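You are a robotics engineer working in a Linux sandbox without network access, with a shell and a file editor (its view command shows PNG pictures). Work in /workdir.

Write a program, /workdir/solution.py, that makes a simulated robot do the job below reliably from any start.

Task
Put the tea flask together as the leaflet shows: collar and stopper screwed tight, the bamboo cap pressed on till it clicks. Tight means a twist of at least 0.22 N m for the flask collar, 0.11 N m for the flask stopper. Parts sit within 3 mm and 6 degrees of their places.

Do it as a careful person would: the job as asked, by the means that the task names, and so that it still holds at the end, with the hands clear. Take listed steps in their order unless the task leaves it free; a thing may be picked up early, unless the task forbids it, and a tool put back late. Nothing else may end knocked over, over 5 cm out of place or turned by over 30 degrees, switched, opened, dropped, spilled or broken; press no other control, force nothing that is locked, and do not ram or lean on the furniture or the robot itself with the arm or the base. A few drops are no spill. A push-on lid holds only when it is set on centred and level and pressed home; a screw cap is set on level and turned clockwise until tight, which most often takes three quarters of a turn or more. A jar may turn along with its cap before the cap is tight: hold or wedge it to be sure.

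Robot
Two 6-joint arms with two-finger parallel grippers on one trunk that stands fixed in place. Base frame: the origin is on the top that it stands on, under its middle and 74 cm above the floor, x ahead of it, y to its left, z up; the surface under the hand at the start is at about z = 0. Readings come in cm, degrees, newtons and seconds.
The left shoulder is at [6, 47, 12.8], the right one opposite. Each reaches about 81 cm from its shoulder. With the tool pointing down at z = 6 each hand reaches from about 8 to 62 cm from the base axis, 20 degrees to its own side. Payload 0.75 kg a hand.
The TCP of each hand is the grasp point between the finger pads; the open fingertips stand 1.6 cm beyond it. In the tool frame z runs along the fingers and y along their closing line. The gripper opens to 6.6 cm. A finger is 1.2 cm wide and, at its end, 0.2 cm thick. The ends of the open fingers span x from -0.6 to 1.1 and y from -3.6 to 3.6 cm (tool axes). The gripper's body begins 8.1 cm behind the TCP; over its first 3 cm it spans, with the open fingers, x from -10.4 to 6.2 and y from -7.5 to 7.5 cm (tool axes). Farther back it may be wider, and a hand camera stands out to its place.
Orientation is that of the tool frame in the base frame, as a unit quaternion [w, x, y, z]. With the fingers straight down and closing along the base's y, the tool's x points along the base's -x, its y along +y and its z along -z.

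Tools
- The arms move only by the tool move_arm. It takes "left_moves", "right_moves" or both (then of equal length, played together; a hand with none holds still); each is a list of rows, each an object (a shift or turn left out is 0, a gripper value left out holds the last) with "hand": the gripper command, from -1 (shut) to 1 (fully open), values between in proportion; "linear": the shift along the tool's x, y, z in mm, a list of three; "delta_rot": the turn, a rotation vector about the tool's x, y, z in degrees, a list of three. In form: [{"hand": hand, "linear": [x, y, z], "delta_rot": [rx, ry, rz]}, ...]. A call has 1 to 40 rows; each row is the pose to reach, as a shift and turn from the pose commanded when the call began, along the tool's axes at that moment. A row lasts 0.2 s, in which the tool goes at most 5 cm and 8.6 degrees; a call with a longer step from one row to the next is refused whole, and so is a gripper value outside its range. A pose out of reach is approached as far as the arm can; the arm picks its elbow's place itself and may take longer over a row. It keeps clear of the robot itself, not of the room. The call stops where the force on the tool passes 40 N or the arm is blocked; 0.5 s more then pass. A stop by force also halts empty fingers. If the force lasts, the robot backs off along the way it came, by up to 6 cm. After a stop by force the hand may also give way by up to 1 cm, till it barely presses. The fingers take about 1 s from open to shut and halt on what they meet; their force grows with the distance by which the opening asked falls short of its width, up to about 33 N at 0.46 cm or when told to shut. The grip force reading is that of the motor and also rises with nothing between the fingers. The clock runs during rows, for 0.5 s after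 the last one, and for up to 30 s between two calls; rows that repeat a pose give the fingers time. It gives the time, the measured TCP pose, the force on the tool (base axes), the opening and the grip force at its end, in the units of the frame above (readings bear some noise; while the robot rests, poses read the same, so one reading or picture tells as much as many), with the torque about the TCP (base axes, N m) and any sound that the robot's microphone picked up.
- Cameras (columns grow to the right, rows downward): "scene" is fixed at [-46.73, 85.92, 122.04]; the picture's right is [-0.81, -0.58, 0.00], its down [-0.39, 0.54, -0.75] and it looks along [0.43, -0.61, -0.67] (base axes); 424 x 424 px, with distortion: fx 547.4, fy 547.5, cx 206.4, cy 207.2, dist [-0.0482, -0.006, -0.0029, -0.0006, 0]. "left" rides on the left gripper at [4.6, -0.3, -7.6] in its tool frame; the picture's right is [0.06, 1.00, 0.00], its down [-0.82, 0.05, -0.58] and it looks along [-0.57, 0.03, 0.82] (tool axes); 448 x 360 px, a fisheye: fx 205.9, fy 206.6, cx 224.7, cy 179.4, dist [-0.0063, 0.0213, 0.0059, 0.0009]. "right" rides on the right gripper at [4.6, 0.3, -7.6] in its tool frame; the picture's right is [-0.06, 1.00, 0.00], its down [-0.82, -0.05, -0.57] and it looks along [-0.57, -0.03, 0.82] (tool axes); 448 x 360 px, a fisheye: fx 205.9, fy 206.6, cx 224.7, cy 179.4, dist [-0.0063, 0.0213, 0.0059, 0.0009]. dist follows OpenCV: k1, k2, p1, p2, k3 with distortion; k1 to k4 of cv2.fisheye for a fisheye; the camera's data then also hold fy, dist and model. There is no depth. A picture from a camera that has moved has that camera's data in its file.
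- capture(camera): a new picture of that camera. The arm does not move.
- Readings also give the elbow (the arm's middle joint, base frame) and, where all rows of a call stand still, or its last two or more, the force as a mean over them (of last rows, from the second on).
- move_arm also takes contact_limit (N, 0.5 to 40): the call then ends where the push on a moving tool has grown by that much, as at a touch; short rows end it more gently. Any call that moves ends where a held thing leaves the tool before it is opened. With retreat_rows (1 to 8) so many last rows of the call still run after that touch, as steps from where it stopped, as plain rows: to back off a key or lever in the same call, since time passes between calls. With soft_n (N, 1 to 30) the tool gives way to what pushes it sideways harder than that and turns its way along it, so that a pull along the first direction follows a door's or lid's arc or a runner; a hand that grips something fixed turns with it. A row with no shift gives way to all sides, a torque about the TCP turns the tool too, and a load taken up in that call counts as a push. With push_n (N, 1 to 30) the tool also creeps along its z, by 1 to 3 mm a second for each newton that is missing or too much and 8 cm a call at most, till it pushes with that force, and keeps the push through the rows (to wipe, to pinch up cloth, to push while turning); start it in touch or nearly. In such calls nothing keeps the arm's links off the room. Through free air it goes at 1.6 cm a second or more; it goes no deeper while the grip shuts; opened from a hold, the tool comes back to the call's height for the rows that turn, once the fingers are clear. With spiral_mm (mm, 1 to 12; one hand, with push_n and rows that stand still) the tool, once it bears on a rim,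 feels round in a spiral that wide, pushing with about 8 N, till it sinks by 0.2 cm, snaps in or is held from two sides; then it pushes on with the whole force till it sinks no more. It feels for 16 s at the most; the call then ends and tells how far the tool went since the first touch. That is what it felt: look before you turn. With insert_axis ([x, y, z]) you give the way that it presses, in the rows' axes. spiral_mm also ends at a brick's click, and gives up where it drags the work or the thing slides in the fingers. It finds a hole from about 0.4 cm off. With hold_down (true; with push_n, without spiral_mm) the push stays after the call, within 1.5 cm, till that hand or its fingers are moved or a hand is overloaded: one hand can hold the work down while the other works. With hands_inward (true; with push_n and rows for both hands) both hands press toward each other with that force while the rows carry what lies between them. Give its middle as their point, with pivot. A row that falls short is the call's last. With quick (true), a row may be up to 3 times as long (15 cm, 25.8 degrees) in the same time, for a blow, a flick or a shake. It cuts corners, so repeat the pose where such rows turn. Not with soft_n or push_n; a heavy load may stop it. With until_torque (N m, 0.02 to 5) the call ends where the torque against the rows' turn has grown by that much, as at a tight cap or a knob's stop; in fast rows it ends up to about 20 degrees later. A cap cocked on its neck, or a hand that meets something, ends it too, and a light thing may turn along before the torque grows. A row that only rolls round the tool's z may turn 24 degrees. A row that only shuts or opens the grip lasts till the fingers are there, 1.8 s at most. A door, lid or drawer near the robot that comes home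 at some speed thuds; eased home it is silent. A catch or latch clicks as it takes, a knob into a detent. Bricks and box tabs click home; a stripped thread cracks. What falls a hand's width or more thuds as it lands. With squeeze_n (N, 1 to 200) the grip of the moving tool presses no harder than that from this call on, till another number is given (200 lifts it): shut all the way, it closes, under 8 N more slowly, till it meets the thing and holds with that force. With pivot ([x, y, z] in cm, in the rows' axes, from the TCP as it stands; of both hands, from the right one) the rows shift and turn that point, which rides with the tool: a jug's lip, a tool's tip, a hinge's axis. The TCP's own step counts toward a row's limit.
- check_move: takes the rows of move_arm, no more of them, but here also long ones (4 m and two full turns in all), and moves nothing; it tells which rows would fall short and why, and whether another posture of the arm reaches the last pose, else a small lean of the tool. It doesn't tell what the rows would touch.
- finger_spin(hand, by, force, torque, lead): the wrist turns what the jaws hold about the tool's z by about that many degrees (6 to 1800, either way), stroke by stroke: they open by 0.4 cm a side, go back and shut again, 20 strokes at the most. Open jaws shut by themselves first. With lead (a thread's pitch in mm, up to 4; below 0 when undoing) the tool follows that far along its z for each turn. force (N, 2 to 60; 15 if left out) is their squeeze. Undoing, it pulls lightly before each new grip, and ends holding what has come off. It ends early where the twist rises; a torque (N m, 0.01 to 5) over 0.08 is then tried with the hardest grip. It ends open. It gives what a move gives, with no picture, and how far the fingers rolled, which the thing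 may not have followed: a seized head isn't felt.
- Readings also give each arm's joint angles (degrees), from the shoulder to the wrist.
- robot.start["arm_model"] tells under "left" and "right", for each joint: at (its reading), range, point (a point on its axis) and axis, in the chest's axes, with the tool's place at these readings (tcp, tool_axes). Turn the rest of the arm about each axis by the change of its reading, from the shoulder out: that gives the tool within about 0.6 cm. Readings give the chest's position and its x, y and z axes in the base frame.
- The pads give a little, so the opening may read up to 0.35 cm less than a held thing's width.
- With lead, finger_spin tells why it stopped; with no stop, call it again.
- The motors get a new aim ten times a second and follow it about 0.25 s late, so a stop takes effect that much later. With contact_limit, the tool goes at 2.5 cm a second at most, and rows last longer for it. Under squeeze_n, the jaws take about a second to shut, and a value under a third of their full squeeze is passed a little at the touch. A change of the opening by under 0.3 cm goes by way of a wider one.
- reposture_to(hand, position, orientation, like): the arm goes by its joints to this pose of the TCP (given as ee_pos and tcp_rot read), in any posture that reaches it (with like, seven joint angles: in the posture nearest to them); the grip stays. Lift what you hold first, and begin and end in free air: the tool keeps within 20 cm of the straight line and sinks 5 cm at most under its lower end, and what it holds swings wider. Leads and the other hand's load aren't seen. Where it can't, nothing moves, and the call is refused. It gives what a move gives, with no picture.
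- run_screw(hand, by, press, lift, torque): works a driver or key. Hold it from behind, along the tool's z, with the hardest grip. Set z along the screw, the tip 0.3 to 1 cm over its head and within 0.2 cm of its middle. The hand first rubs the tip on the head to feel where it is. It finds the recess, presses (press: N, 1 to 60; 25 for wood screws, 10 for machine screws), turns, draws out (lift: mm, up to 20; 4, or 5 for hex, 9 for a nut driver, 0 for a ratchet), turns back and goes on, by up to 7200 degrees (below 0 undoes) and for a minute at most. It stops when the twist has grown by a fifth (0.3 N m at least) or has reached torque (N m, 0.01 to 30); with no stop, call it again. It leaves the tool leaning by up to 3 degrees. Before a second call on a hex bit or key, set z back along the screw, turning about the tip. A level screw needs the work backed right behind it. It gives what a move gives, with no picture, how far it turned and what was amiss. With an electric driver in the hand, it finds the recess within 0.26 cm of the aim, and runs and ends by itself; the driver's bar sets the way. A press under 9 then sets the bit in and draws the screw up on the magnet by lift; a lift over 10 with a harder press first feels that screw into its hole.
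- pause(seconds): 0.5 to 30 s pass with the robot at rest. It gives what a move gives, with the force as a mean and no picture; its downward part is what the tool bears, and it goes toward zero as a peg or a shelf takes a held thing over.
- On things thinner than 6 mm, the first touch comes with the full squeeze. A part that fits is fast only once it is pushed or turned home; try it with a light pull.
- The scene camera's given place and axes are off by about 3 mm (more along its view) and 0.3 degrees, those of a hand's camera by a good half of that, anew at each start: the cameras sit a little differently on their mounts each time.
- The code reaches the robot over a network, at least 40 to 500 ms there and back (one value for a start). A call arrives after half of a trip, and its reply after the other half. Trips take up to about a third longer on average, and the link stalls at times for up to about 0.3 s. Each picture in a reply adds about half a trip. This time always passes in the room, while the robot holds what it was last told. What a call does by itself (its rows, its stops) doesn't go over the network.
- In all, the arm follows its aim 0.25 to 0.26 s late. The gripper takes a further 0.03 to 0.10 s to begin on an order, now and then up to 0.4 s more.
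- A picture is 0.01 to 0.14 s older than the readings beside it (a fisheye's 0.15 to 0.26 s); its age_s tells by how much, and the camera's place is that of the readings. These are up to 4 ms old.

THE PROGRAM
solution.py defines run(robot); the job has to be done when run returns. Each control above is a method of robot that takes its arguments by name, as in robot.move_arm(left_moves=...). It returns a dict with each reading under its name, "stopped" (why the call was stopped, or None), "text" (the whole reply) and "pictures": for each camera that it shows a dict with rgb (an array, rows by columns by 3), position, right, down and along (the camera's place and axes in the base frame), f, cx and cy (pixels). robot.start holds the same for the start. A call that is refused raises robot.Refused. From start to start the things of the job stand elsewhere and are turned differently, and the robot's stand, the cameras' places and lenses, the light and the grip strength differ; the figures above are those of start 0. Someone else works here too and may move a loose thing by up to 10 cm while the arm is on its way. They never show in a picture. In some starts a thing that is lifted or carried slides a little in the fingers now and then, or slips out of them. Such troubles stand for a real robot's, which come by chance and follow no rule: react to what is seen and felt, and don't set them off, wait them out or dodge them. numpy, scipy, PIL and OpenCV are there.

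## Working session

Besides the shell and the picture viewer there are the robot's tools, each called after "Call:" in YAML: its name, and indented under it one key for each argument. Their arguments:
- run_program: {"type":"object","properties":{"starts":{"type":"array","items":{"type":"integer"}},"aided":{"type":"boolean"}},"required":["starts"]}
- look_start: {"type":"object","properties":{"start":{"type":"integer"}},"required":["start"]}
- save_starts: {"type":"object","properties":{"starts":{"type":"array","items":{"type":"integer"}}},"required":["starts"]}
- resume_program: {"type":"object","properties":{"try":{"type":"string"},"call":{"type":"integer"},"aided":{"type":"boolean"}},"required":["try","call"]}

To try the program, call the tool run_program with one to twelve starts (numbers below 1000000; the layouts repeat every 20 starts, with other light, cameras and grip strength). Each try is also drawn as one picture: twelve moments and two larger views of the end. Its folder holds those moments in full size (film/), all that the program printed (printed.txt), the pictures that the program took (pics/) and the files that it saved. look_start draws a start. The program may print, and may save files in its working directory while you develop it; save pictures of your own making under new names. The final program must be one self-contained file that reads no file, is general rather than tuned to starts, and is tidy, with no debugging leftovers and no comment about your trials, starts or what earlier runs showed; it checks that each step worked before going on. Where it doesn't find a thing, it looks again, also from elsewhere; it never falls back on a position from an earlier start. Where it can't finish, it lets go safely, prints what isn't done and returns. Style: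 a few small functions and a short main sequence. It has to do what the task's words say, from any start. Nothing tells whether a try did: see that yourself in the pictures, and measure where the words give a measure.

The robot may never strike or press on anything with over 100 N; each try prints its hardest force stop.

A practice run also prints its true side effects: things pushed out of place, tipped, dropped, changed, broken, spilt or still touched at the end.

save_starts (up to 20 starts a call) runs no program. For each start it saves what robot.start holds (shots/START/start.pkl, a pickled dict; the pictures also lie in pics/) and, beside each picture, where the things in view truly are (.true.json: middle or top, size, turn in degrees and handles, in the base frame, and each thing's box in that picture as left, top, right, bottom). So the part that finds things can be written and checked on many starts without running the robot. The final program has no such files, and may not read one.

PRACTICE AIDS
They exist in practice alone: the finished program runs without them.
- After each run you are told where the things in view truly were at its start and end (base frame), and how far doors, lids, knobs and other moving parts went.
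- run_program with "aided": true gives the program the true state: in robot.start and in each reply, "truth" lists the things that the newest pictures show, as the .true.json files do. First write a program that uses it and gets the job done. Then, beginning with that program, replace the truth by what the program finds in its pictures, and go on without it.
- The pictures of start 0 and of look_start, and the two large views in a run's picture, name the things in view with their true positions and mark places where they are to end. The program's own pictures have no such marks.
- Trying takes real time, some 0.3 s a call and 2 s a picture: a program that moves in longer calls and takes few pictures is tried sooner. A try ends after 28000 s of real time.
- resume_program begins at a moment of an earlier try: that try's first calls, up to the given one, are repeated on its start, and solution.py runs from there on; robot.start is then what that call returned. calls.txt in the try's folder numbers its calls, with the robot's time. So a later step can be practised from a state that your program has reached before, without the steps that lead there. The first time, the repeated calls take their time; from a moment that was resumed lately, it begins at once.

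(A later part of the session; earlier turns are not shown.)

```bash
cd /workdir && cat src/c_world.py src/d_arm.py
```

```text
# ---------------------------------------------------------------- what is where

class World:
    """A Kalman filter over the arms' joint offsets, the cameras' mounts and the parts' poses."""
    STANDING = (3, 3, .02, .05, .05, 1e-3)  # spreads along and about x, y and z
    HELD = (.2, .2, .3, 2, 2, 1e-3)
    PLAY = (.05, .05, .05, .12, .12, .12)  # of the camera, from picture to picture

    def __init__(self, arms):
        self.arms, self.frames = arms, {}
        names = ['play', *arms, *(side + ' mount' for side in arms), *PARTS]
        self.slot = {name: slice(6 * i, 6 * i + 6) for i, name in enumerate(names)}
        self.state, self.cover = np.zeros(6 * len(names)), np.eye(6 * len(names))
        self.reset('play', self.PLAY)
        for side in arms:
            self.reset(side, [2.] * 6)
            self.reset(side + ' mount', [.18] * 6)

    def reset(self, name, spread):
        slot = self.slot[name]
        self.state[slot] = self.cover[slot] = self.cover[:, slot] = 0
        self.cover[slot, slot] = np.diag(np.square(spread))

    def loosen(self, name, spread):
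        self.cover[self.slot[name], self.slot[name]] += np.diag(np.square(spread))

    def put(self, name, carrier, where, spread):
        """Notes a part's pose on its carrier: the table, the flask, or a hand."""
        self.frames[name] = carrier, where
        self.reset(name, spread)

    def stand(self, name, place):
        self.put(name, 'table', pose([*place[:2], 0]), self.STANDING)

    def on(self, carrier):
        return [name for name, frame in self.frames.items() if frame[0] == carrier]

    def nudge(self, name, state):
        return pose(*state[self.slot[name]].reshape(2, 3))

    def locate(self, name, state=None):
        """True pose of a part or of a hand's tool."""
        state = self.state if state is None else state
        if name in self.arms:
            return slack(self.arms[name].axes, state[self.slot[name]]) @ self.arms[name].read
        if name == 'table':
            return np.eye(4)
        carrier, where = self.frames[name]
        return self.locate(carrier, state) @ where @ self.nudge(name, state)

    def place(self, name):
        return self.locate(name)[:2, 3]

    def lift(self, name):
        """Height of a part's bottom over that of its carrier."""
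        return self.frames[name][1][2, 3]

    def top(self, name):
        return max(self.lift(part) + height(part) for part in [name, *self.on(name)])

    def nearer_arm(self, name):
        return 'left' if self.place(name)[1] > 0 else 'right'

    def camera(self, view, state=None):
        """True pose of the camera that took this picture."""
        state = self.state if state is None else state
        return (slack(view.axes, state[self.slot[view.side]]) @ view.camera
                @ self.nudge(view.side + ' mount', state) @ self.nudge('play', state))

    def solve(self, view, marks, prior, tolerance):
        """One robust Gauss-Newton step towards the marks; returns the state's covariance after it."""
        def misses(state):
            to_camera = inv(self.camera(view, state))
            return np.concatenate([
                ((view.project(apply(to_camera @ self.locate(name, state), points)) - pixels) * normals).sum(1) / blur
                for name, points, pixels, normals, blur in marks])
        miss = misses(self.state)
        slope = np.array([misses(self.state + step) - miss for step in 1e-3 * np.eye(len(prior))]) * 1e3
        weighted = slope / (1 + (miss / tolerance) ** 2)
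        cover = inv(inv(self.cover) + weighted @ slope.T)
        self.state = prior + cover @ weighted @ (slope.T @ (self.state - prior) - miss)
        return cover

    def outlines(self, view, names, offset=(0, 0, 0)):
        """What is in sight of these parts' outlines, were they offset: in the part's and the camera's frame."""
        camera = self.camera(view)
        poses = {name: pose(offset if name in names else (0, 0, 0)) @ self.locate(name) for name in self.frames}
        for name in names:
            points, tangents = outline(name, apply(inv(poses[name]), camera[:3, 3]))
            seen = np.ones(len(points), bool)
            for other in self.frames.keys() - {name, 'flask'}:
                into, tubes = inv(poses[other]), PARTS[other].tubes
                seen &= ~hidden(apply(into @ poses[name], points), apply(into, camera[:3, 3]), tubes, -.08)
            if seen.sum() > 8:
                to_camera = inv(camera) @ poses[name]
                yield name, points[seen], apply(to_camera, points[seen]), tangents[seen] @ to_camera[:3, :3].T

    def align(self, view, names, offset, shifts):
        """The share of these parts' outlines that lies on edges at the best of the shifts, and that shift."""
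        in_camera = shifts @ self.camera(view)[:3, :3]
        supports = [edge_support(view, name, points, tangents, in_camera)
                    for name, _, points, tangents in self.outlines(view, names, offset)]
        support = np.hstack([np.zeros((len(shifts), 1)), *supports])
        share = np.nansum(support, 1) / np.maximum(np.isfinite(support).sum(1), .6 * support.shape[1])
        return share.max(), offset + shifts[share >= .97 * share.max()].mean(0)

    def edge_marks(self, view, names, reach):
        """Pairs the parts' outlines with the edges that lie within reach of them."""
        marks = []
        for name, own, points, tangents in self.outlines(view, names):
            scale = view.lens['f'] / norm(points, axis=1).mean()
            pixels, normals, found = find_edges(view, name, points, tangents, 1 + reach * scale)
            if found.sum() > 8:
                marks.append((name, own[found], pixels[found], normals[found], .5 + .04 * scale))
        return marks

    def refine(self, view, sightings):
        """Takes a picture in: roughly by where things were sighted, then by their edges and those of the load."""
        names = [part for name in sightings for part in (name, *self.on(name))] + self.on(view.side)
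        self.loosen(view.side, [.04] * 6)
        prior, cover, marks = self.state.copy(), self.cover, []
        for name, place in sightings.items():
            middle = np.array([[0, 0, PARTS[name].hull[3] / 2]] * 2)
            seen = apply(self.locate(name), middle) + [*(place - self.place(name)), 0]
            marks.append((name, middle, view.project(apply(inv(self.camera(view)), seen)), np.eye(2), 1.5))
        for tolerance in (30, 5, 2) if marks else ():
            self.solve(view, marks, prior, tolerance)
        for reach in (.3, .2, .12, .12):
            marks = self.edge_marks(view, names, reach)
            if marks:
                cover = self.solve(view, marks, prior, 5 * reach)
        self.cover = cover
        self.reset('play', self.PLAY)


# ---------------------------------------------------------------- arms

def heading(side, place):
    """Direction from a shoulder to a place."""
    x, y = np.asarray(place[:2]) - SHOULDER[side][:2]
    return np.degrees(np.arctan2(y, x))


def stretch(side, place):
    return norm(np.asarray(place)[..., :2] - SHOULDER[side][:2], axis=-1)


def tool_pose(side, place, z, roll, pitch=0):
    """Fingers down (pitch 0) or level (pitch 90), turned by roll from the arm's heading."""
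    return pose([*place[:2], z], (0, 0, heading(side, place) + roll)) @ pose(turn=(0, 180 - pitch, 0))


def roll_of(side, tool):
    yaw = np.degrees(np.arctan2(-tool[0, 1], tool[1, 1]))
    return (yaw - heading(side, tool[:3, 3]) + 180) % 360 - 180


def raised(where, by):
    return pose((0, 0, by)) @ where


def within_reach(side, tool, reach=59.6):
    """The pose, drawn toward the shoulder as far as the arm's length demands."""
    wrist = apply(tool, np.array([0, 0, -20.])) - SHOULDER[side]
    keep = min(1, np.sqrt(max(reach ** 2 - wrist[2] ** 2, 100)) / norm(wrist[:2]))
    return pose([*(wrist[:2] * (keep - 1)), 0]) @ tool


def line(side, start, end, step):
    """Poses from start to end; a hand that points down turns the way that its wrist allows."""
    yaws = [heading(side, tool[:3, 3]) + roll_of(side, tool) for tool in (start, end)]
    spin = np.array([0, 0, (yaws[0] - yaws[1]) * (start[2, 2] < -.7)])
    rest, shift = turn_of(inv(start @ pose(turn=spin)) @ end), end[:3, 3] - start[:3, 3]
    count = int(max(norm(shift) / step, (norm(spin) + norm(rest)) / 8)) + 1
    return [pose(shift * f) @ start @ pose(turn=spin * f) @ pose(turn=rest * f)
            for f in np.arange(1, count + 1) / count]


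class Arm:
    """One arm: its readings, the pose it was last told, and moves to true poses."""

    def __init__(self, robot, side):
        self.robot, self.side, self.world = robot, side, None
        self.lag, self.load, self.heard = np.zeros(6), None, ''
        self.update(robot.start)
        self.command = self.read

    def update(self, reply):
        self.read = pose(reply[self.side + '_ee_pos'])
        self.read[:3, :3] = Rotation.from_quat(np.roll(reply[self.side + '_tcp_rot'], -1)).as_matrix()
        self.axes = joint_axes(self.robot.start['arm_model'][self.side], reply[self.side + '_joint angles'])
        self.width = reply[self.side + '_gripper_width']
        self.push = reply[self.side + '_force'][2]
        self.twist = reply[self.side + '_wrist_torque'][2]

    def note(self, reply):
        """Takes in the reply to a move of this arm; the other one creeps meanwhile."""
        for arm in self.world.arms.values():
            arm.update(reply)
        self.heard += str(reply.get('heard') or '')
        if reply.get('stopped') or any('out of reach' in key for key in reply):
            self.command = self.read
        if self.load and (self.width < PARTS[self.load].width - 1.5 or 'left the tool' in reply['text']):
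            name, self.load = self.load, None
            raise Trouble(f'the {name} left the fingers')
        if reply.get('stopped'):
            raise Trouble(reply['stopped'])

    @property
    def tool(self):
        return self.world.locate(self.side)

    @property
    def level(self):
        return self.read[2, 2] > -.7

    def view(self):
        return View(self, self.robot.capture(camera=self.side)['pictures'][self.side])

    def send(self, commands, **row):
        for first in range(0, len(commands), 40):
            batch = commands[first:first + 40]
            steps = [inv(self.command) @ command for command in batch]
            rows = [dict(row, linear=(10 * step[:3, 3]).round(3).tolist(), delta_rot=turn_of(step).round(3).tolist())
                    for step in steps]
            reply = self.robot.move_arm(**{self.side + '_moves': rows})
            self.command = batch[-1]
            self.note(reply)

    def aim(self, goal):
        """The command that brings the tool to this true pose."""
        command = self.read @ inv(self.tool) @ goal
        command[:3, :3] = pose(turn=self.lag[3:])[:3, :3] @ command[:3, :3]
        return within_reach(self.side, pose(self.lag[:3]) @ command)

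    def go(self, *goals, step=3.):
        commands = [self.command]
        for goal in goals:
            commands += line(self.side, commands[-1], self.aim(goal), min(step, 2) if self.load else step)
        self.send(commands[1:] + commands[-1:])

    def miss(self, goal):
        return np.r_[goal[:3, 3] - self.tool[:3, 3], turn_of(goal @ inv(self.tool))]

    def learn(self, miss):
        self.lag = np.clip(self.lag + miss, -np.array([2, 2, 3, 4, 4, 4]), [2, 2, 3, 4, 4, 4])

    def settle(self, goal, within=.1):
        """Comes down on the goal, always by the same way so that the joints' friction repeats itself.
        It gives up where the hand bears on something, as when its load has slid down."""
        aside = pose(turn=(0, 0, heading(self.side, goal[:3, 3])))[:3, 1] * .8
        for _ in range(5):
            self.go(pose(aside) @ raised(goal, 2.2), raised(goal, 1.2), goal, step=1.)
            miss = self.miss(goal)
            if self.push > BEARING or max(norm(miss[:2]), abs(miss[2]) / 3, norm(miss[3:]) / 10) < within:
                return
            self.learn(miss)

    def lower(self, goal, press=7.):
        """Sinks to the goal, or till it bears on something with press newtons; returns what is left."""
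        free, first = min(self.push, BEARING / 2), -self.miss(goal)[2]
        left = first
        while left > .12:
            step = min(left, 1.5 if 2.2 < left < first - 2 else .6)
            miss = self.miss(goal)
            target = pose([*np.clip(miss[:2], -.15, .15), -step]) @ self.command
            target[:3, :3] = pose(turn=np.clip(.6 * miss[3:], -.4, .4))[:3, :3] @ target[:3, :3]
            self.send(line(self.side, self.command, within_reach(self.side, target), .5))
            stalled, left = left + self.miss(goal)[2] < step / 2, -self.miss(goal)[2]
            if self.push - free > press * (1 if stalled else 2):
                break
        return left

    def rise(self, z):
        """Goes straight up, with allowance for the sag of a lifting arm."""
        if self.tool[2, 3] < z:
            self.go(raised(self.tool, z + 1 - self.tool[2, 3]), step=1.5)

    def spin(self, angle):
        """Rolls about the tool's z; above zero is clockwise for a hand that points down."""
        count = int(abs(angle) / 20) + 1
        self.send([self.command @ pose(turn=(0, 0, angle * (i + 1) / count)) for i in range(count)])

    def grip(self, shut):
        self.load = None
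        self.send([self.command], hand=-1 if shut else 1)

    def reposture(self, goal):
        """Goes by the joints, as is needed between pointing down and level."""
        goal, level = within_reach(self.side, goal), goal[2, 2] > -.7
        roll = 0 if level else roll_of(self.side, goal) * (1 if self.side == 'left' else -1)
        like = [abs(heading(self.side, goal[:3, 3])), -10, 0, 130 if level else 100, 0, -45 if level else 90, roll]
        orientation = np.roll(Rotation.from_matrix(goal[:3, :3]).as_quat(), 1)
        reply = self.robot.reposture_to(hand=self.side, position=goal[:3, 3].tolist(),
                                        orientation=orientation.tolist(), like=[float(q) for q in like])
        self.command, self.lag = goal, np.zeros(6)
        self.note(reply)
```

```bash
cd /workdir && cat src/e_room.py src/f_job.py; cat dev/mk.sh
```

```text
# ---------------------------------------------------------------- free room

def hand_points():
    """Points on the open gripper and its wrist, in the tool frame."""
    fingers = [(x * (.7 + .15 * back), y * (3.6 + .45 * back), 1.6 - back)
               for back in range(0, 9, 2) for x in (-1, 1) for y in (-1, 1)]
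    rail = [(x, y, z) for x in (-2.5, 2.5) for y in np.linspace(-7.5, 7.5, 7) for z in (-8.1, -11)]
    camera = [(6.2, y, z) for y in (-1.8, 1.8) for z in (-6.5, -9, -11)]
    bracket = [(x, y, z) for x in (-5, -7.7, -10.4) for y in (-2.3, 2.3) for z in (-9.4, -13.5)]
    wrist = [(x, y, z) for x in (-3.5, 3.5) for y in (-3, 3) for z in (-14, -18, -22)]
    return np.array(fingers + rail + camera + bracket + wrist)


class Room:
    """Distance to the things round the job. What never shows as table is an obstacle, higher the wider it is."""
    CORNER, HAND = np.array([-15., -60., 0.]), hand_points()

    def __init__(self, world, views):
        self.world = world
        points = self.CORNER + lattice((0, 89, 1), (0, 120, 1), (0, 0, 1)).reshape(90, 121, 3)
        free = np.any([view.sample(view.like['table'], view.project(apply(inv(world.camera(view)), points))) > .5
                       for view in views], 0)
        for name in world.frames:
            free |= norm(points[..., :2] - world.place(name), axis=2) < radius(name) + 2
        blocked = ndimage.binary_opening(~free, np.ones((2, 2)))
        tops = np.clip(4 * ndimage.distance_transform_edt(blocked), 7.5, 27) * blocked
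        solid = np.arange(40) < tops[..., None]
        self.distance = ndimage.distance_transform_edt(~solid) - ndimage.distance_transform_edt(solid) - .5

    def clear(self, points, ignore):
        """Least distance of the points from the obstacles and from the parts that are not ignored."""
        least = ndimage.map_coordinates(self.distance, (points - self.CORNER).T, order=1, mode='nearest').min()
        for name in set(self.world.on('table')) - set(ignore):
            beside = norm(points[:, :2] - self.world.place(name), axis=1) - radius(name)
            least = min(least, np.maximum(beside, points[:, 2] - self.world.top(name)).min())
        return least

    def for_hand(self, tools, ignore, load=()):
        """Least clearance of a hand, and of the points of its load, over these poses."""
        points = np.vstack([self.HAND, *load])
        return self.clear(np.vstack([apply(tool, points) for tool in tools]), ignore)

    def grip_roll(self, side, place, z, ignore, liked=WORK_ROLL):
        """Clearance and roll of the best way to have the fingers down at this place."""
        options = [(min(self.for_hand([tool_pose(side, place, z, roll)], ignore), 2.5), roll)
                   for roll in range(-160, 161, 16)]
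        return max(options, key=lambda option: option[0] - abs(option[1] - liked) / 1000)

    def hold_pose(self, side, place, ignore):
        """Clearance and pose of the best way to hold a flask at this place from the side."""
        options = []
        for roll in (0, 12, -12, 24, -24):
            tool = tool_pose(side, place, HOLD_Z, roll, 90)
            way = [tool @ pose((0, 0, -back)) for back in (0, 3.5, 7)]
            options.append((min(self.for_hand(way, ignore), 2) - abs(roll) / 100, tool))
        return max(options, key=itemgetter(0))

    def for_work(self, place, todo):
        """Least clearance that these steps would have with the flask at this place."""
        margins = [norm(place - self.world.place(name)) - 7 for name in self.world.on('table') if name != 'flask']
        for index, name in enumerate(todo):
            side, gone = self.world.nearer_arm(name), ['flask'] + todo[:index + 1]
            margins += [53.5 - stretch(side, place), stretch(side, place) - 22]
            if min(margins) > -1:
                margins.append(self.grip_roll(side, place, PARTS[name].home + PARTS[name].grip, gone)[0])
                if name in THREADS:
                    margins += [self.hold_pose(OTHER[side], place, gone)[0], stretch(OTHER[side], place) - 43,
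                                60 - stretch(OTHER[side], place), norm(place) - 15]
        return min(margins)

    def station(self, todo):
        """Where the flask should stand for the next step and, if it can be had, for all the rest."""
        here, carrier = self.world.place('flask'), self.world.nearer_arm('flask')
        if self.for_work(here, todo[:1]) > .7 and (self.for_work(here, todo) > .7 or len(todo) < len(STEPS)):
            return here
        places = lattice((12, 35, 1.5), (-9, 9, 1.5))
        places = places[stretch(carrier, places) < 54]
        for steps in (todo, todo[:1]):
            merit = [min(self.for_work(place, steps), 1.9) - norm(place - here) / 100 for place in places]
            if max(merit) > .6:
                break
        best = places[np.argmax(merit)]
        return best if self.for_work(best, steps) > self.for_work(here, steps) + .3 else here

    def free_place(self, arm):
        """A roomy place near a hand to put its load down."""
        places = lattice((8, 38, 2), (-30, 30, 2))
        places = places[(abs(stretch(arm.side, places) - 38) < 12) & (places[:, 1] * SHOULDER[arm.side][1] > 0)]
        return max(places, key=lambda place: min(self.clear(np.array([[*place, 1.]]), ()), 9)
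                   - norm(place - arm.tool[:2, 3]) / 20)

    def route(self, arm, place, roll):
        """The lowest clear way for a hand and its load to a place."""
        start, side = arm.tool, arm.side
        bottom = self.world.locate(arm.load)[:3, 3]
        rim = apply(inv(start), bottom + radius(arm.load) * circle(30))
        middle, across = (start[:2, 3] + place) / 2, np.cross([*(place - start[:2, 3]), 0], (0, 0, 1))[:2]
        for lift in (2, 5, 8, 11, 14, 17):
            z = start[2, 3] - bottom[2] + max(lift, bottom[2])
            for detour in (0, 5, -5, 10, -10):
                via = middle + detour * across / (norm(across) + 1e-6)
                ends = [raised(start, z - start[2, 3]), tool_pose(side, via, z, (roll_of(side, start) + roll) / 2),
                        tool_pose(side, place, z, roll)]
                ends = [within_reach(side, end, 58.5) for end in ends]
                way = line(side, *ends[:2], 1.5) + line(side, *ends[1:], 1.5)
                need = min(1.5, self.for_hand(ends[::2], (), [rim]) - .1) if lift > 7 else 1.5
                if self.for_hand(way, (), [rim]) > need:
                    return ends
        return [ends[0], ends[2]]



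# ---------------------------------------------------------------- the job

NEARBY = lattice((-1.05, 1.05, .15), (-1.05, 1.05, .15), (0, 0, 1))  # shifts of a thing on the table
AROUND = lattice((-2.4, 2.4, .15), (-2.4, 2.4, .15), (-1.5, 1.5, .15))  # of the flask, seen from the side
SLIDES = lattice((-1.2, 1.2, .08), (-.16, .16, .08), (-.6, 2.4, .12))  # and of a thing in the fingers


class Job:
    def __init__(self, robot):
        self.arms = {side: Arm(robot, side) for side in SHOULDER}
        self.world, self.room = World(self.arms), None
        self.turned, self.fast = dict.fromkeys(THREADS, 0), set()
        for arm in self.arms.values():
            arm.world = self.world

    # ---- looking

    def sight(self, view, name, centre, span):
        """Score and place of a standing thing in a picture; the flask also shows by what is on it."""
        camera, world = self.world.camera(view), self.world
        shown = [(name, 0)] + [(part, world.lift(part)) for part in world.on(name)]
        return max((search(view, camera, part, centre, span, lift) for part, lift in shown), key=itemgetter(0))

    def spot(self, view, name):
        """Where a standing thing shows in a picture by both colour and outline; None if it does not."""
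        world, expected, options = self.world, self.world.place(name), []
        for span, need in ((1.2, .2), (12, .45)):
            score, place = self.sight(view, name, expected, span)
            offset = np.array([*(place - expected), 0]) * (span > 2)
            share, shift = world.align(view, [name, *world.on(name)], offset, NEARBY)
            options.append((score * share - need, expected + shift[:2]))
            if score * share > .6:
                break
        merit, place = max(options, key=itemgetter(0))
        return place if merit > 0 else None

    def take_in(self, view, moved=.7):
        """Updates the world from a picture and returns the standing things that were seen."""
        world = self.world
        sightings = {name: place for name in world.on('table') if (place := self.spot(view, name)) is not None}
        for name, place in sightings.items():
            if norm(place - world.place(name)) > moved:
                world.stand(name, place)
        world.refine(view, sightings)
        return list(sightings)

    def find(self, arm, name):
        """Takes a picture in which this standing thing has to show."""
        self.world.loosen(name, (.3, .3, 0, 0, 0, 0))
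        view = arm.view()
        self.watch_load(arm, view)
        if name not in self.take_in(view):
            raise Trouble(f'the {name} is not where it was')

    def track(self, arm):
        """Refines the flask and the held part from a picture in which the hands hide much of the flask."""
        world, view = self.world, arm.view()
        self.watch_load(arm, view)
        share, shift = world.align(view, ['flask', *world.on('flask')], np.zeros(3), NEARBY)
        if share < .6:
            if not self.arms[OTHER[arm.side]].level:
                raise Trouble('the flask is not where it was')
            shift *= 0
        world.loosen('flask', (*abs(shift[:2]), 0, 0, 0, 0))
        world.refine(view, {'flask': world.place('flask') + shift[:2]})

    def watch_load(self, arm, view):
        """Follows a part that has slid in the fingers."""
        if arm.load:
            world = self.world
            share, shift = world.align(view, [arm.load], np.zeros(3), SLIDES @ arm.tool[:3, :3].T)
            if share < .4:
                raise Trouble(f'the {arm.load} sits askew in the fingers')
            if norm(shift) > .3:
                world.put(arm.load, arm.side, inv(arm.tool) @ pose(shift) @ world.locate(arm.load), world.HELD)
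            world.loosen(arm.load, (.05, .05, .2, 1.5, 1.5, 0))

    def tour(self, stops):
        """Pictures of the table from above, taken by both hands."""
        views = []
        for side, arm in self.arms.items():
            mirror = 1 if side == 'left' else -1
            for x, y, roll in stops:
                tool = tool_pose(side, (x, y * mirror), 31, roll * mirror)
                arm.go(tool)
                if not self.room and (x, y, roll) == stops[0]:
                    arm.reposture(tool)
                views.append(arm.view())
            self.park(arm)
        return views

    def discover(self, views, name, in_turn):
        """Looks for a part all over the table and, if it is next in turn, on the flask."""
        world = self.world
        score, place = max((self.sight(view, name, np.array([24., 0.]), 42) for view in views), key=itemgetter(0))
        if score > SURE:
            world.stand(name, place)
        elif self.room and in_turn:
            lifts = PARTS[name].home + np.arange(0, 1.6, .5)
            score, lift = max((search(view, world.camera(view), name, world.place('flask'), 1.2, lift)[0], lift)
                              for view in views for lift in lifts)
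            world.put(name, 'flask', pose((0, 0, lift)), (.2, .2, 1, 2, 2, 1e-3))
        return score > SURE

    def survey(self, step):
        """Finds the parts that are not mounted yet, and the room round them."""
        views, world = [], self.world
        for stops in SURVEY:
            views += self.tour(stops)
            missing = [name for name in PARTS if name not in self.fast and not self.discover(views, name, name == step)]
            if not missing:
                seen = sum((self.take_in(view, moved=8) for view in views), [])
                if min(seen.count(name) for name in world.on('table')) > 1:
                    break
        if missing:
            raise Trouble(f'the {missing[0]} is nowhere to be seen standing upright')
        self.room = Room(world, views)

    def lookout(self, arm, name, z, roll):
        """A pose near a thing from which the hand's camera sees it past the fingers."""
        over = tool_pose(arm.side, self.world.place(name), z, roll)
        return min((within_reach(arm.side, over @ pose((-4.5, y, 0)), 58.5) for y in (7, -7)),
                   key=lambda tool: norm(tool[:2, 3] - arm.tool[:2, 3]))

    # ---- handling

    def park(self, arm):
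        place = SHOULDER[arm.side][:2] * (2.3, .6)
        if arm.level:
            if arm.tool[2, 3] < TRAVEL_Z - 2:
                self.unhold(arm)
            return arm.reposture(tool_pose(arm.side, place * (1.2, .92), 27, 0))
        arm.rise(TRAVEL_Z)
        arm.go(tool_pose(arm.side, place, 30, np.clip(roll_of(arm.side, arm.tool), -WORK_ROLL, WORK_ROLL)))

    def hover(self, arm, name, z):
        """Centres the open hand over a standing thing that is to be gripped at z; returns the hand's roll."""
        world, side, top = self.world, arm.side, self.world.top(name)
        arm.rise(TRAVEL_Z)
        roll = self.room.grip_roll(side, world.place(name), z, [name])[1]
        arm.go(within_reach(side, tool_pose(side, world.place(name), TRAVEL_Z + 1, roll) @ pose((-2, 0, 0)), 58.5))
        self.find(arm, name)
        roll = self.room.grip_roll(side, world.place(name), z, [name], roll)[1]
        for _ in range(3):
            place = world.place(name)
            if norm(place - arm.tool[:2, 3]) > 1:
                arm.go(within_reach(side, tool_pose(side, place, max(arm.tool[2, 3], top + 3), roll), 58.5))
            arm.settle(tool_pose(side, place, top + 2.5, roll), .12)
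            self.find(arm, name)
            if norm(world.place(name) - place) > 1.5:
                raise Trouble(f'the {name} was moved')
            if norm(world.place(name) - arm.tool[:2, 3]) < .2:
                break
        return roll

    def pick(self, arm, name):
        """Grips a thing from above; the flask by its collar once that is on."""
        world = self.world
        handle = 'collar' if name == 'flask' and 'collar' in world.on('flask') else name
        whole = 'flask' if name in world.on('flask') else name
        z, top = world.lift(handle) + PARTS[handle].grip, world.top(whole)
        roll = self.hover(arm, whole, z)
        if arm.lower(tool_pose(arm.side, world.place(name), z, roll)) > .5:
            raise Trouble(f'the fingers were stopped short of the {name}')
        arm.grip(True)
        if abs(arm.width - PARTS[handle].width) > .7:
            raise Trouble(f'the grip on the {name} is {arm.width:.1f} cm wide')
        held = inv(arm.tool) @ world.locate(name)
        held[1, 3] = 0
        arm.load = name
        world.put(name, arm.side, held, world.HELD)
        if whole != name:
            arm.rise(top + 1 + PARTS[name].grip)

    def carry(self, arm, place, roll):
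        ends = self.room.route(arm, place, roll)
        arm.rise(ends[0][2, 3])
        arm.go(*(raised(end, .8) for end in ends[1:]))

    def goal_for(self, arm, place, z, roll):
        """The tool's pose that has its load upright at this place, its bottom at z."""
        held = inv(arm.tool) @ self.world.locate(arm.load)
        goal = tool_pose(arm.side, place, 0, roll)
        lean = np.cross((goal @ held)[:3, 2], (0, 0, 1))
        goal = pose(turn=np.degrees(lean) * (norm(lean) > .03)) @ goal
        return pose([*place, z] - (goal @ held)[:3, 3]) @ goal

    def set_down(self, arm, place):
        """Stands the hand's load on the table."""
        name = arm.load
        grip = arm.tool[2, 3] - self.world.locate(name)[2, 3]
        roll = self.room.grip_roll(arm.side, place, grip, (), roll_of(arm.side, arm.tool))[1]
        self.carry(arm, place, roll)
        arm.settle(self.goal_for(arm, place, 1.5, roll), .25)
        arm.lower(self.goal_for(arm, place, -2, roll), 5)
        self.world.stand(name, self.world.place(name))
        arm.grip(False)

    def hold(self, arm):
        """Takes the flask from the side, by the glass above the sleeve."""
        planned = tool = self.room.hold_pose(arm.side, self.world.place('flask'), ['flask'])[1]
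        arm.reposture(raised(tool @ pose((0, 0, -16)), 13))
        arm.go(raised(tool @ pose((0, 0, -7)), 3))
        for back, within in ((7, .5), (5.5, .15)):
            arm.settle(tool @ pose((0, 0, -back)), within)
            share, shift = self.world.align(arm.view(), ['sleeve'], np.zeros(3), AROUND)
            if share < .45:
                raise Trouble('the flask is not in front of the holding hand')
            tool = pose(shift) @ planned
        for back in (2.5, 0):
            goal = tool @ pose((0, 0, -back))
            arm.go(goal, step=1)
            arm.learn(arm.miss(goal) * (1, 1, .5, 0, 0, 0))
        arm.go(tool)
        arm.grip(True)
        if abs(arm.width - PARTS['flask'].width) > .6:
            raise Trouble(f'the hold on the flask is {arm.width:.1f} cm wide')

    def unhold(self, arm):
        arm.grip(False)
        back = arm.tool @ pose((0, 0, -6))
        arm.go(raised(back, .5), raised(back @ pose((0, 0, -6)), 14), step=1.5)

    def let_go(self):
        """Puts down what is carried and takes both hands clear, the upper one first."""
        for arm in sorted(self.arms.values(), key=lambda arm: arm.level):
            arm.lag *= 0
            if arm.load:
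                if arm.load != 'flask' and norm(self.world.place(arm.load) - self.world.place('flask')) < 5:
                    arm.rise(self.world.top('flask') + PARTS[arm.load].grip + 2)
                self.set_down(arm, self.room.free_place(arm))
            if arm.width < 6:
                arm.grip(False)
            if self.room:
                self.park(arm)
            else:
                arm.rise(TRAVEL_Z + 8)

    # ---- mounting

    def work_roll(self, arm, name):
        """The hand's roll with the most room for working on this part at the flask."""
        z = PARTS[name].home + PARTS[name].grip
        return self.room.grip_roll(arm.side, self.world.place('flask'), z, ['flask'])[1]

    def look_at_flask(self, arm, name):
        top = self.world.top('flask')
        arm.rise(top + 3)
        arm.go(self.lookout(arm, 'flask', top + 5, self.work_roll(arm, name)))
        self.find(arm, 'flask')

    def make_room(self, name):
        """Moves the flask if the hands could not reach it, or would be cramped, in the steps from this one on."""
        station = self.room.station(STEPS[STEPS.index(name):])
        if norm(station - self.world.place('flask')) > .1:
            arm = self.arms[self.world.nearer_arm('flask')]
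            self.pick(arm, 'flask')
            self.set_down(arm, station)
            self.park(arm)

    def bring(self, arm, name, station):
        """Centres the held part over the flask, which is held if the part is to be screwed; returns the roll."""
        world = self.world
        over, roll = world.top('flask') + 1, self.work_roll(arm, name)
        lookout = self.lookout(arm, 'flask', over + PARTS[name].grip + 1, roll)
        self.carry(arm, lookout[:2, 3], roll_of(arm.side, lookout))
        arm.go(raised(lookout, 1))
        self.find(arm, 'flask')
        if norm(world.place('flask') - station) > 1.5:
            raise Trouble('the flask was moved')
        if name in THREADS:
            self.hold(self.arms[OTHER[arm.side]])
            self.track(arm)
        for allowed in (.15, .15, .5):
            arm.settle(self.goal_for(arm, world.place('flask'), over, roll))
            self.track(arm)
            if norm(world.place(name) - world.place('flask')) < allowed:
                return roll
        raise Trouble(f'the {name} cannot be centred over the flask')

    def set_on(self, arm, name, roll):
        """Lowers the held part until it rests on the flask, and lets go of it."""
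        world, rest = self.world, PARTS[name].home + REST[name]
        arm.heard = ''
        arm.lower(self.goal_for(arm, world.place('flask'), rest - 1.5 * (name in (*THREADS, 'cap')), roll))
        left = world.locate(name)[2, 3] - rest
        if left > (3 if name == 'sleeve' else .45) and not (name == 'cap' and 'snap' in arm.heard):
            raise Trouble(f'the {name} is stuck {left:.1f} cm above its seat')
        world.put(name, 'flask', pose((0, 0, rest)), (.08, .08, .3, 1, 1, 1e-3))
        arm.grip(False)

    def regrip(self, arm, name, z):
        """Takes the part on the flask with the wrist wound back; tells whether the fingers have it."""
        arm.spin(roll_of(arm.side, arm.read) - WORK_ROLL)
        arm.settle(tool_pose(arm.side, self.world.place('flask'), z, WORK_ROLL), .15)
        arm.grip(True)
        return abs(arm.width - PARTS[name].width) < .5

    def stroke(self, arm, name, floor, wary):
        """Turns the part clockwise while the wrist can and the hand is above floor; tells whether it got tight."""
        thread, last = THREADS[name], 0
        fine_until = self.turned[name] + 24 * wary
        arm.send([raised(arm.command, -.2 if wary else -.6)])
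        while roll_of(arm.side, arm.read) > 12 - WORK_ROLL and arm.tool[2, 3] > floor:
            fine = last > .15 or self.turned[name] < fine_until
            step = 3 if fine else 7 if self.turned[name] > thread.turn - 70 else 19
            arm.spin(step)
            self.turned[name] += step
            if min(last + .1, arm.twist) > thread.twist:
                arm.spin(-2)
                return True
            last = arm.twist
        return False

    def screw(self, arm, name):
        """Screws the part down till it is tight twice in a row, as a hand that rubs also feels a twist."""
        thread, tight, misses, allowance = THREADS[name], False, 0, 0
        seated = PARTS[name].home + thread.grip
        for _ in range(12):
            before, was_tight = self.turned[name], tight
            if self.regrip(arm, name, seated + allowance + REST[name] * max(1 - before / thread.turn, 0)):
                self.fast.add(name)
                tight = self.stroke(arm, name, seated - .45, was_tight)
                allowance += .2 * (arm.tool[2, 3] < seated - .45)
            else:
                misses, allowance = misses + 1, allowance - .2
            arm.grip(False)
            if tight and was_tight and 0 < self.turned[name] - before < 30:
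                return
            if misses > 1:
                raise Trouble(f'the fingers do not find the {name} on the flask')
        raise Trouble(f'the {name} does not get tight')

    def tighten(self, arm, holder, name):
        """One hand holds the flask while the other screws the part tight."""
        world = self.world
        if not holder.level:
            self.look_at_flask(arm, name)
            self.hold(holder)
            self.track(arm)
            arm.go(tool_pose(arm.side, world.place('flask'), world.top('flask') + 3, roll_of(arm.side, arm.tool)))
        self.screw(arm, name)
        arm.rise(world.top('flask') + 2.5)
        self.unhold(holder)

    def press(self, arm):
        """Presses on the middle of the cap with shut fingers until it clicks."""
        top, place, roll = self.world.top('flask'), self.world.place('flask'), self.work_roll(arm, 'cap')
        arm.rise(top + 2.5)
        arm.grip(True)
        arm.settle(tool_pose(arm.side, place, top + 2.3, roll), .12)
        arm.lower(tool_pose(arm.side, place, top - 1, roll))
        while 'snap' not in arm.heard and arm.push < 32 and arm.tool[2, 3] > top:
            arm.send([raised(arm.command, -.25)])
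        arm.rise(top + 3)
        arm.grip(False)
        if 'snap' not in arm.heard:
            raise Trouble('the cap did not click')

    def check(self, arm, name):
        """Looks whether the part sits at its height on the flask."""
        world, home = self.world, PARTS[name].home
        world.put(name, 'flask', pose((0, 0, home)), (.1, .1, .4, 1.5, 1.5, 1e-3))
        self.look_at_flask(arm, name)
        if abs(world.locate(name)[2, 3] - home) > .5:
            raise Trouble(f'the {name} sits {world.locate(name)[2, 3] - home:.1f} cm off its height')
        self.fast.add(name)

    def mount(self, name):
        """One step of the leaflet."""
        self.make_room(name)
        station, side = self.world.place('flask'), self.world.nearer_arm(name)
        arm, holder = self.arms[side], self.arms[OTHER[side]]
        if name not in self.fast:
            self.pick(arm, name)
            self.set_on(arm, name, self.bring(arm, name, station))
        if name in THREADS:
            self.tighten(arm, holder, name)
        if name == 'cap' and 'snap' not in arm.heard:
            self.press(arm)
        self.check(arm, name)
        self.park(arm)
        if holder.level:
            self.park(holder)


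def attempt(job, name, errors):
    """Mounts one part; after a trouble it lets go, looks anew and tries again."""
    for tries in range(TRIES):
        try:
            if tries or not job.room:
                job.let_go()
                job.survey(name)
            job.mount(name)
            return True
        except errors as trouble:
            print(f'Mounting the {name}: {trouble}')
    return False


def run(robot):
    job, errors = Job(robot), (Trouble, robot.Refused)
    for index, name in enumerate(STEPS):
        if not attempt(job, name, errors):
            print('Not done:', ', '.join(STEPS[index:]))
            break
    for _ in range(TRIES):
        try:
            return job.let_go()
        except errors as trouble:
            print(f'Letting go: {trouble}')
cd /workdir; cat src/[a-f]_*.py > final.py; if [ "$1" = final ]; then cp final.py solution.py; else cat final.py dev/wrap.py $1 > solution.py; fi; python -c "import solution"
```

```bash
cd /workdir && sh dev/mk.sh && cat dev/wrap.py && ls runs | tail -5
```

```text
# ======== dev wrapper ========
import pickle, time, traceback, sys
np.set_printoptions(precision=2,suppress=True,linewidth=200)
class Spy:
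    def __init__(s,r):
        s.r=r; s.start=r.start; s.Refused=r.Refused; s.log=[dict(name='start',k={},r=r.start,state=r.start)]; s.T={}; s.state=r.start; s.tr(r.start); s.out=[]
    def tr(s,r):
        for t in r.get('truth') or []: s.T[t['name'].split()[-1]]=dict(t,n=len(s.log))
    def __getattr__(s,name):
        def f(**k):
            try: r=getattr(s.r,name)(**k)
            except s.Refused as e: s.log.append(dict(name=name,k=k,r={'refused':str(e)},state=s.state)); say('REFUSED',name,e); raise
            if 'left_ee_pos' in r: s.state=r
            s.log.append(dict(name=name,k=k,r=r,state=s.state)); s.tr(r)
            x={a:b for a,b in r.items() if (a in('stopped','heard') or 'reach' in a) and b}
            if x: say('!!',x)
            return r
        return f
SPY=None
def say(*a):
    t='%d %s'%(len(SPY.log)-1,' '.join(str(x) for x in a)); SPY.out.append(t)
    if getattr(SPY,'echo',0): print(t)
def tap(cls,name,after):
    f=getattr(cls,name)
    def g(s,*a,**k):
        n=len(SPY.log)
        try: r=f(s,*a,**k)
        except Trouble as e:
            if not getattr(e,'told',0): e.told=1; say('TROUBLE in',name,e)
            raise
        after(s,r,len(SPY.log)-n,*a); return r
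    setattr(cls,name,g)
def errs(w,names):
    o=[]
    for n in names:
        T=w.locate(n); c=apply(T,np.array([0,0,{'flask':6,'sleeve':2.8,'basket':2.7,'collar':1.45,'stopper':1.2,'cap':1.7}[n]])); t=SPY.T.get(n)
        tilt=np.degrees(np.arccos(min(1,T[2,2])))
        if t and t['n']==len(SPY.log): o.append('%s%s'%(n[:3],(c-t['centre']).round(2))+('' if w.frames[n][0]=='table' else 't%.1f/%s z%.2f'%(tilt,t['tilt'],T[2,3])))
        elif not SPY.T and w.frames[n][0]!='table': o.append('%s t%.1f z%.2f'%(n[:3],tilt,T[2,3]))
        elif not SPY.T: o.append('%s%s'%(n[:3],T[:2,3].round(1)))
    return ' '.join(o)
import copy
REF=[]
_f=World.refine
def _g(w,view,sg,*a,**k):
    names=[p for n in sg for p in (n,*w.on(n))]+w.on(view.side)
    o=dict(i=len(SPY.log)-1,side=view.side,pic=view.lens,arms={n:(x.axes,x.read,x.width) for n,x in w.arms.items()},axes=view.axes,names=names,a=a,pre=copy.deepcopy((w.frames,w.state,w.cover)),truth={t['name'].split()[-1]:t for t in SPY.log[-1]['r'].get('truth') or []})
    _f(w,view,sg,*a,**k); r={m[0]:len(m[1]) for m in w.edge_marks(view,names,.12)}; o['post']=copy.deepcopy((w.frames,w.state,w.cover)); REF.append(o); return r
World.refine=_g
tap(World,'refine',lambda s,r,n,v,names,*a:say('  see',v.side[0],list(r.values()),errs(s,list(r))))
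tap(World,'align',lambda s,r,n,v,names,o,sh:len(sh)>1000 and (r[0]<.6 or norm(r[1])>.45 or len(sh)>9000) and say('  inhand' if len(sh)<9000 else '  side',names,'%.2f'%r[0],r[1]))
tap(Arm,'learn',lambda s,r,n,m:say('      learn',m))
tap(Arm,'settle',lambda s,r,n,g,*a:say('  settle',s.side[0],n,g[:3,3],'miss',s.miss(g),'lag',s.lag[:3]))
tap(Arm,'lower',lambda s,r,n,g,*a:say('  lower',s.side[0],n,g[:3,3],'miss',s.miss(g),'F',SPY.state[s.side+'_force']))
tap(Arm,'grip',lambda s,r,n,g:g and say('  grip',s.side[0],s.width,s.tool[:3,3]))
tap(Arm,'spin',lambda s,r,n,a:(a in(3,) or a==19 and s.twist>.13) and say('  spin',a,'roll %.0f lag %.1f M %.2f z %.2f Fz %.0f w %.2f'%(roll_of(s.side,s.read),turn_of(inv(s.read)@s.command)[2],s.twist,s.tool[2,3],SPY.state[s.side+'_force'][2],s.width)))
tap(Room,'station',lambda s,r,n,t:say('station',t[0],r,'%.1f'%s.for_work(r,t)))
tap(Room,'route',lambda s,r,n,*a:say('  route',[x[:3,3].round(1).tolist() for x in r]))
for nm in [k for k,v in vars(Job).items() if callable(v) and k in('survey','pick','set_down','hold','set_on','bring','screw','press','check','mount','let_go','right')]:
    tap(Job,nm,lambda s,r,n,*a,nm=nm:say(nm.upper(),[x for x in a if isinstance(x,str)],n,'calls t=%.0f'%SPY.state['time_s']))
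real_run=run
def run(robot):
    global SPY
    SPY=Spy(robot); SPY.echo=getattr(robot,'__dict__',{}).get('echo',0); t=time.time()
    try: real_run(SPY)
    except Exception: say(traceback.format_exc()[-900:]); print(SPY.out[-1][-500:])
    finally:
        if not SPY.echo:
            pickle.dump((SPY.log,REF),open('log.pkl','wb')); open('trace.txt','w').write('\n'.join(SPY.out)+'\n')
            print('real %.0f'%(time.time()-t))
027_start19
027_start2
027_start3
027_start5
027_start9
```

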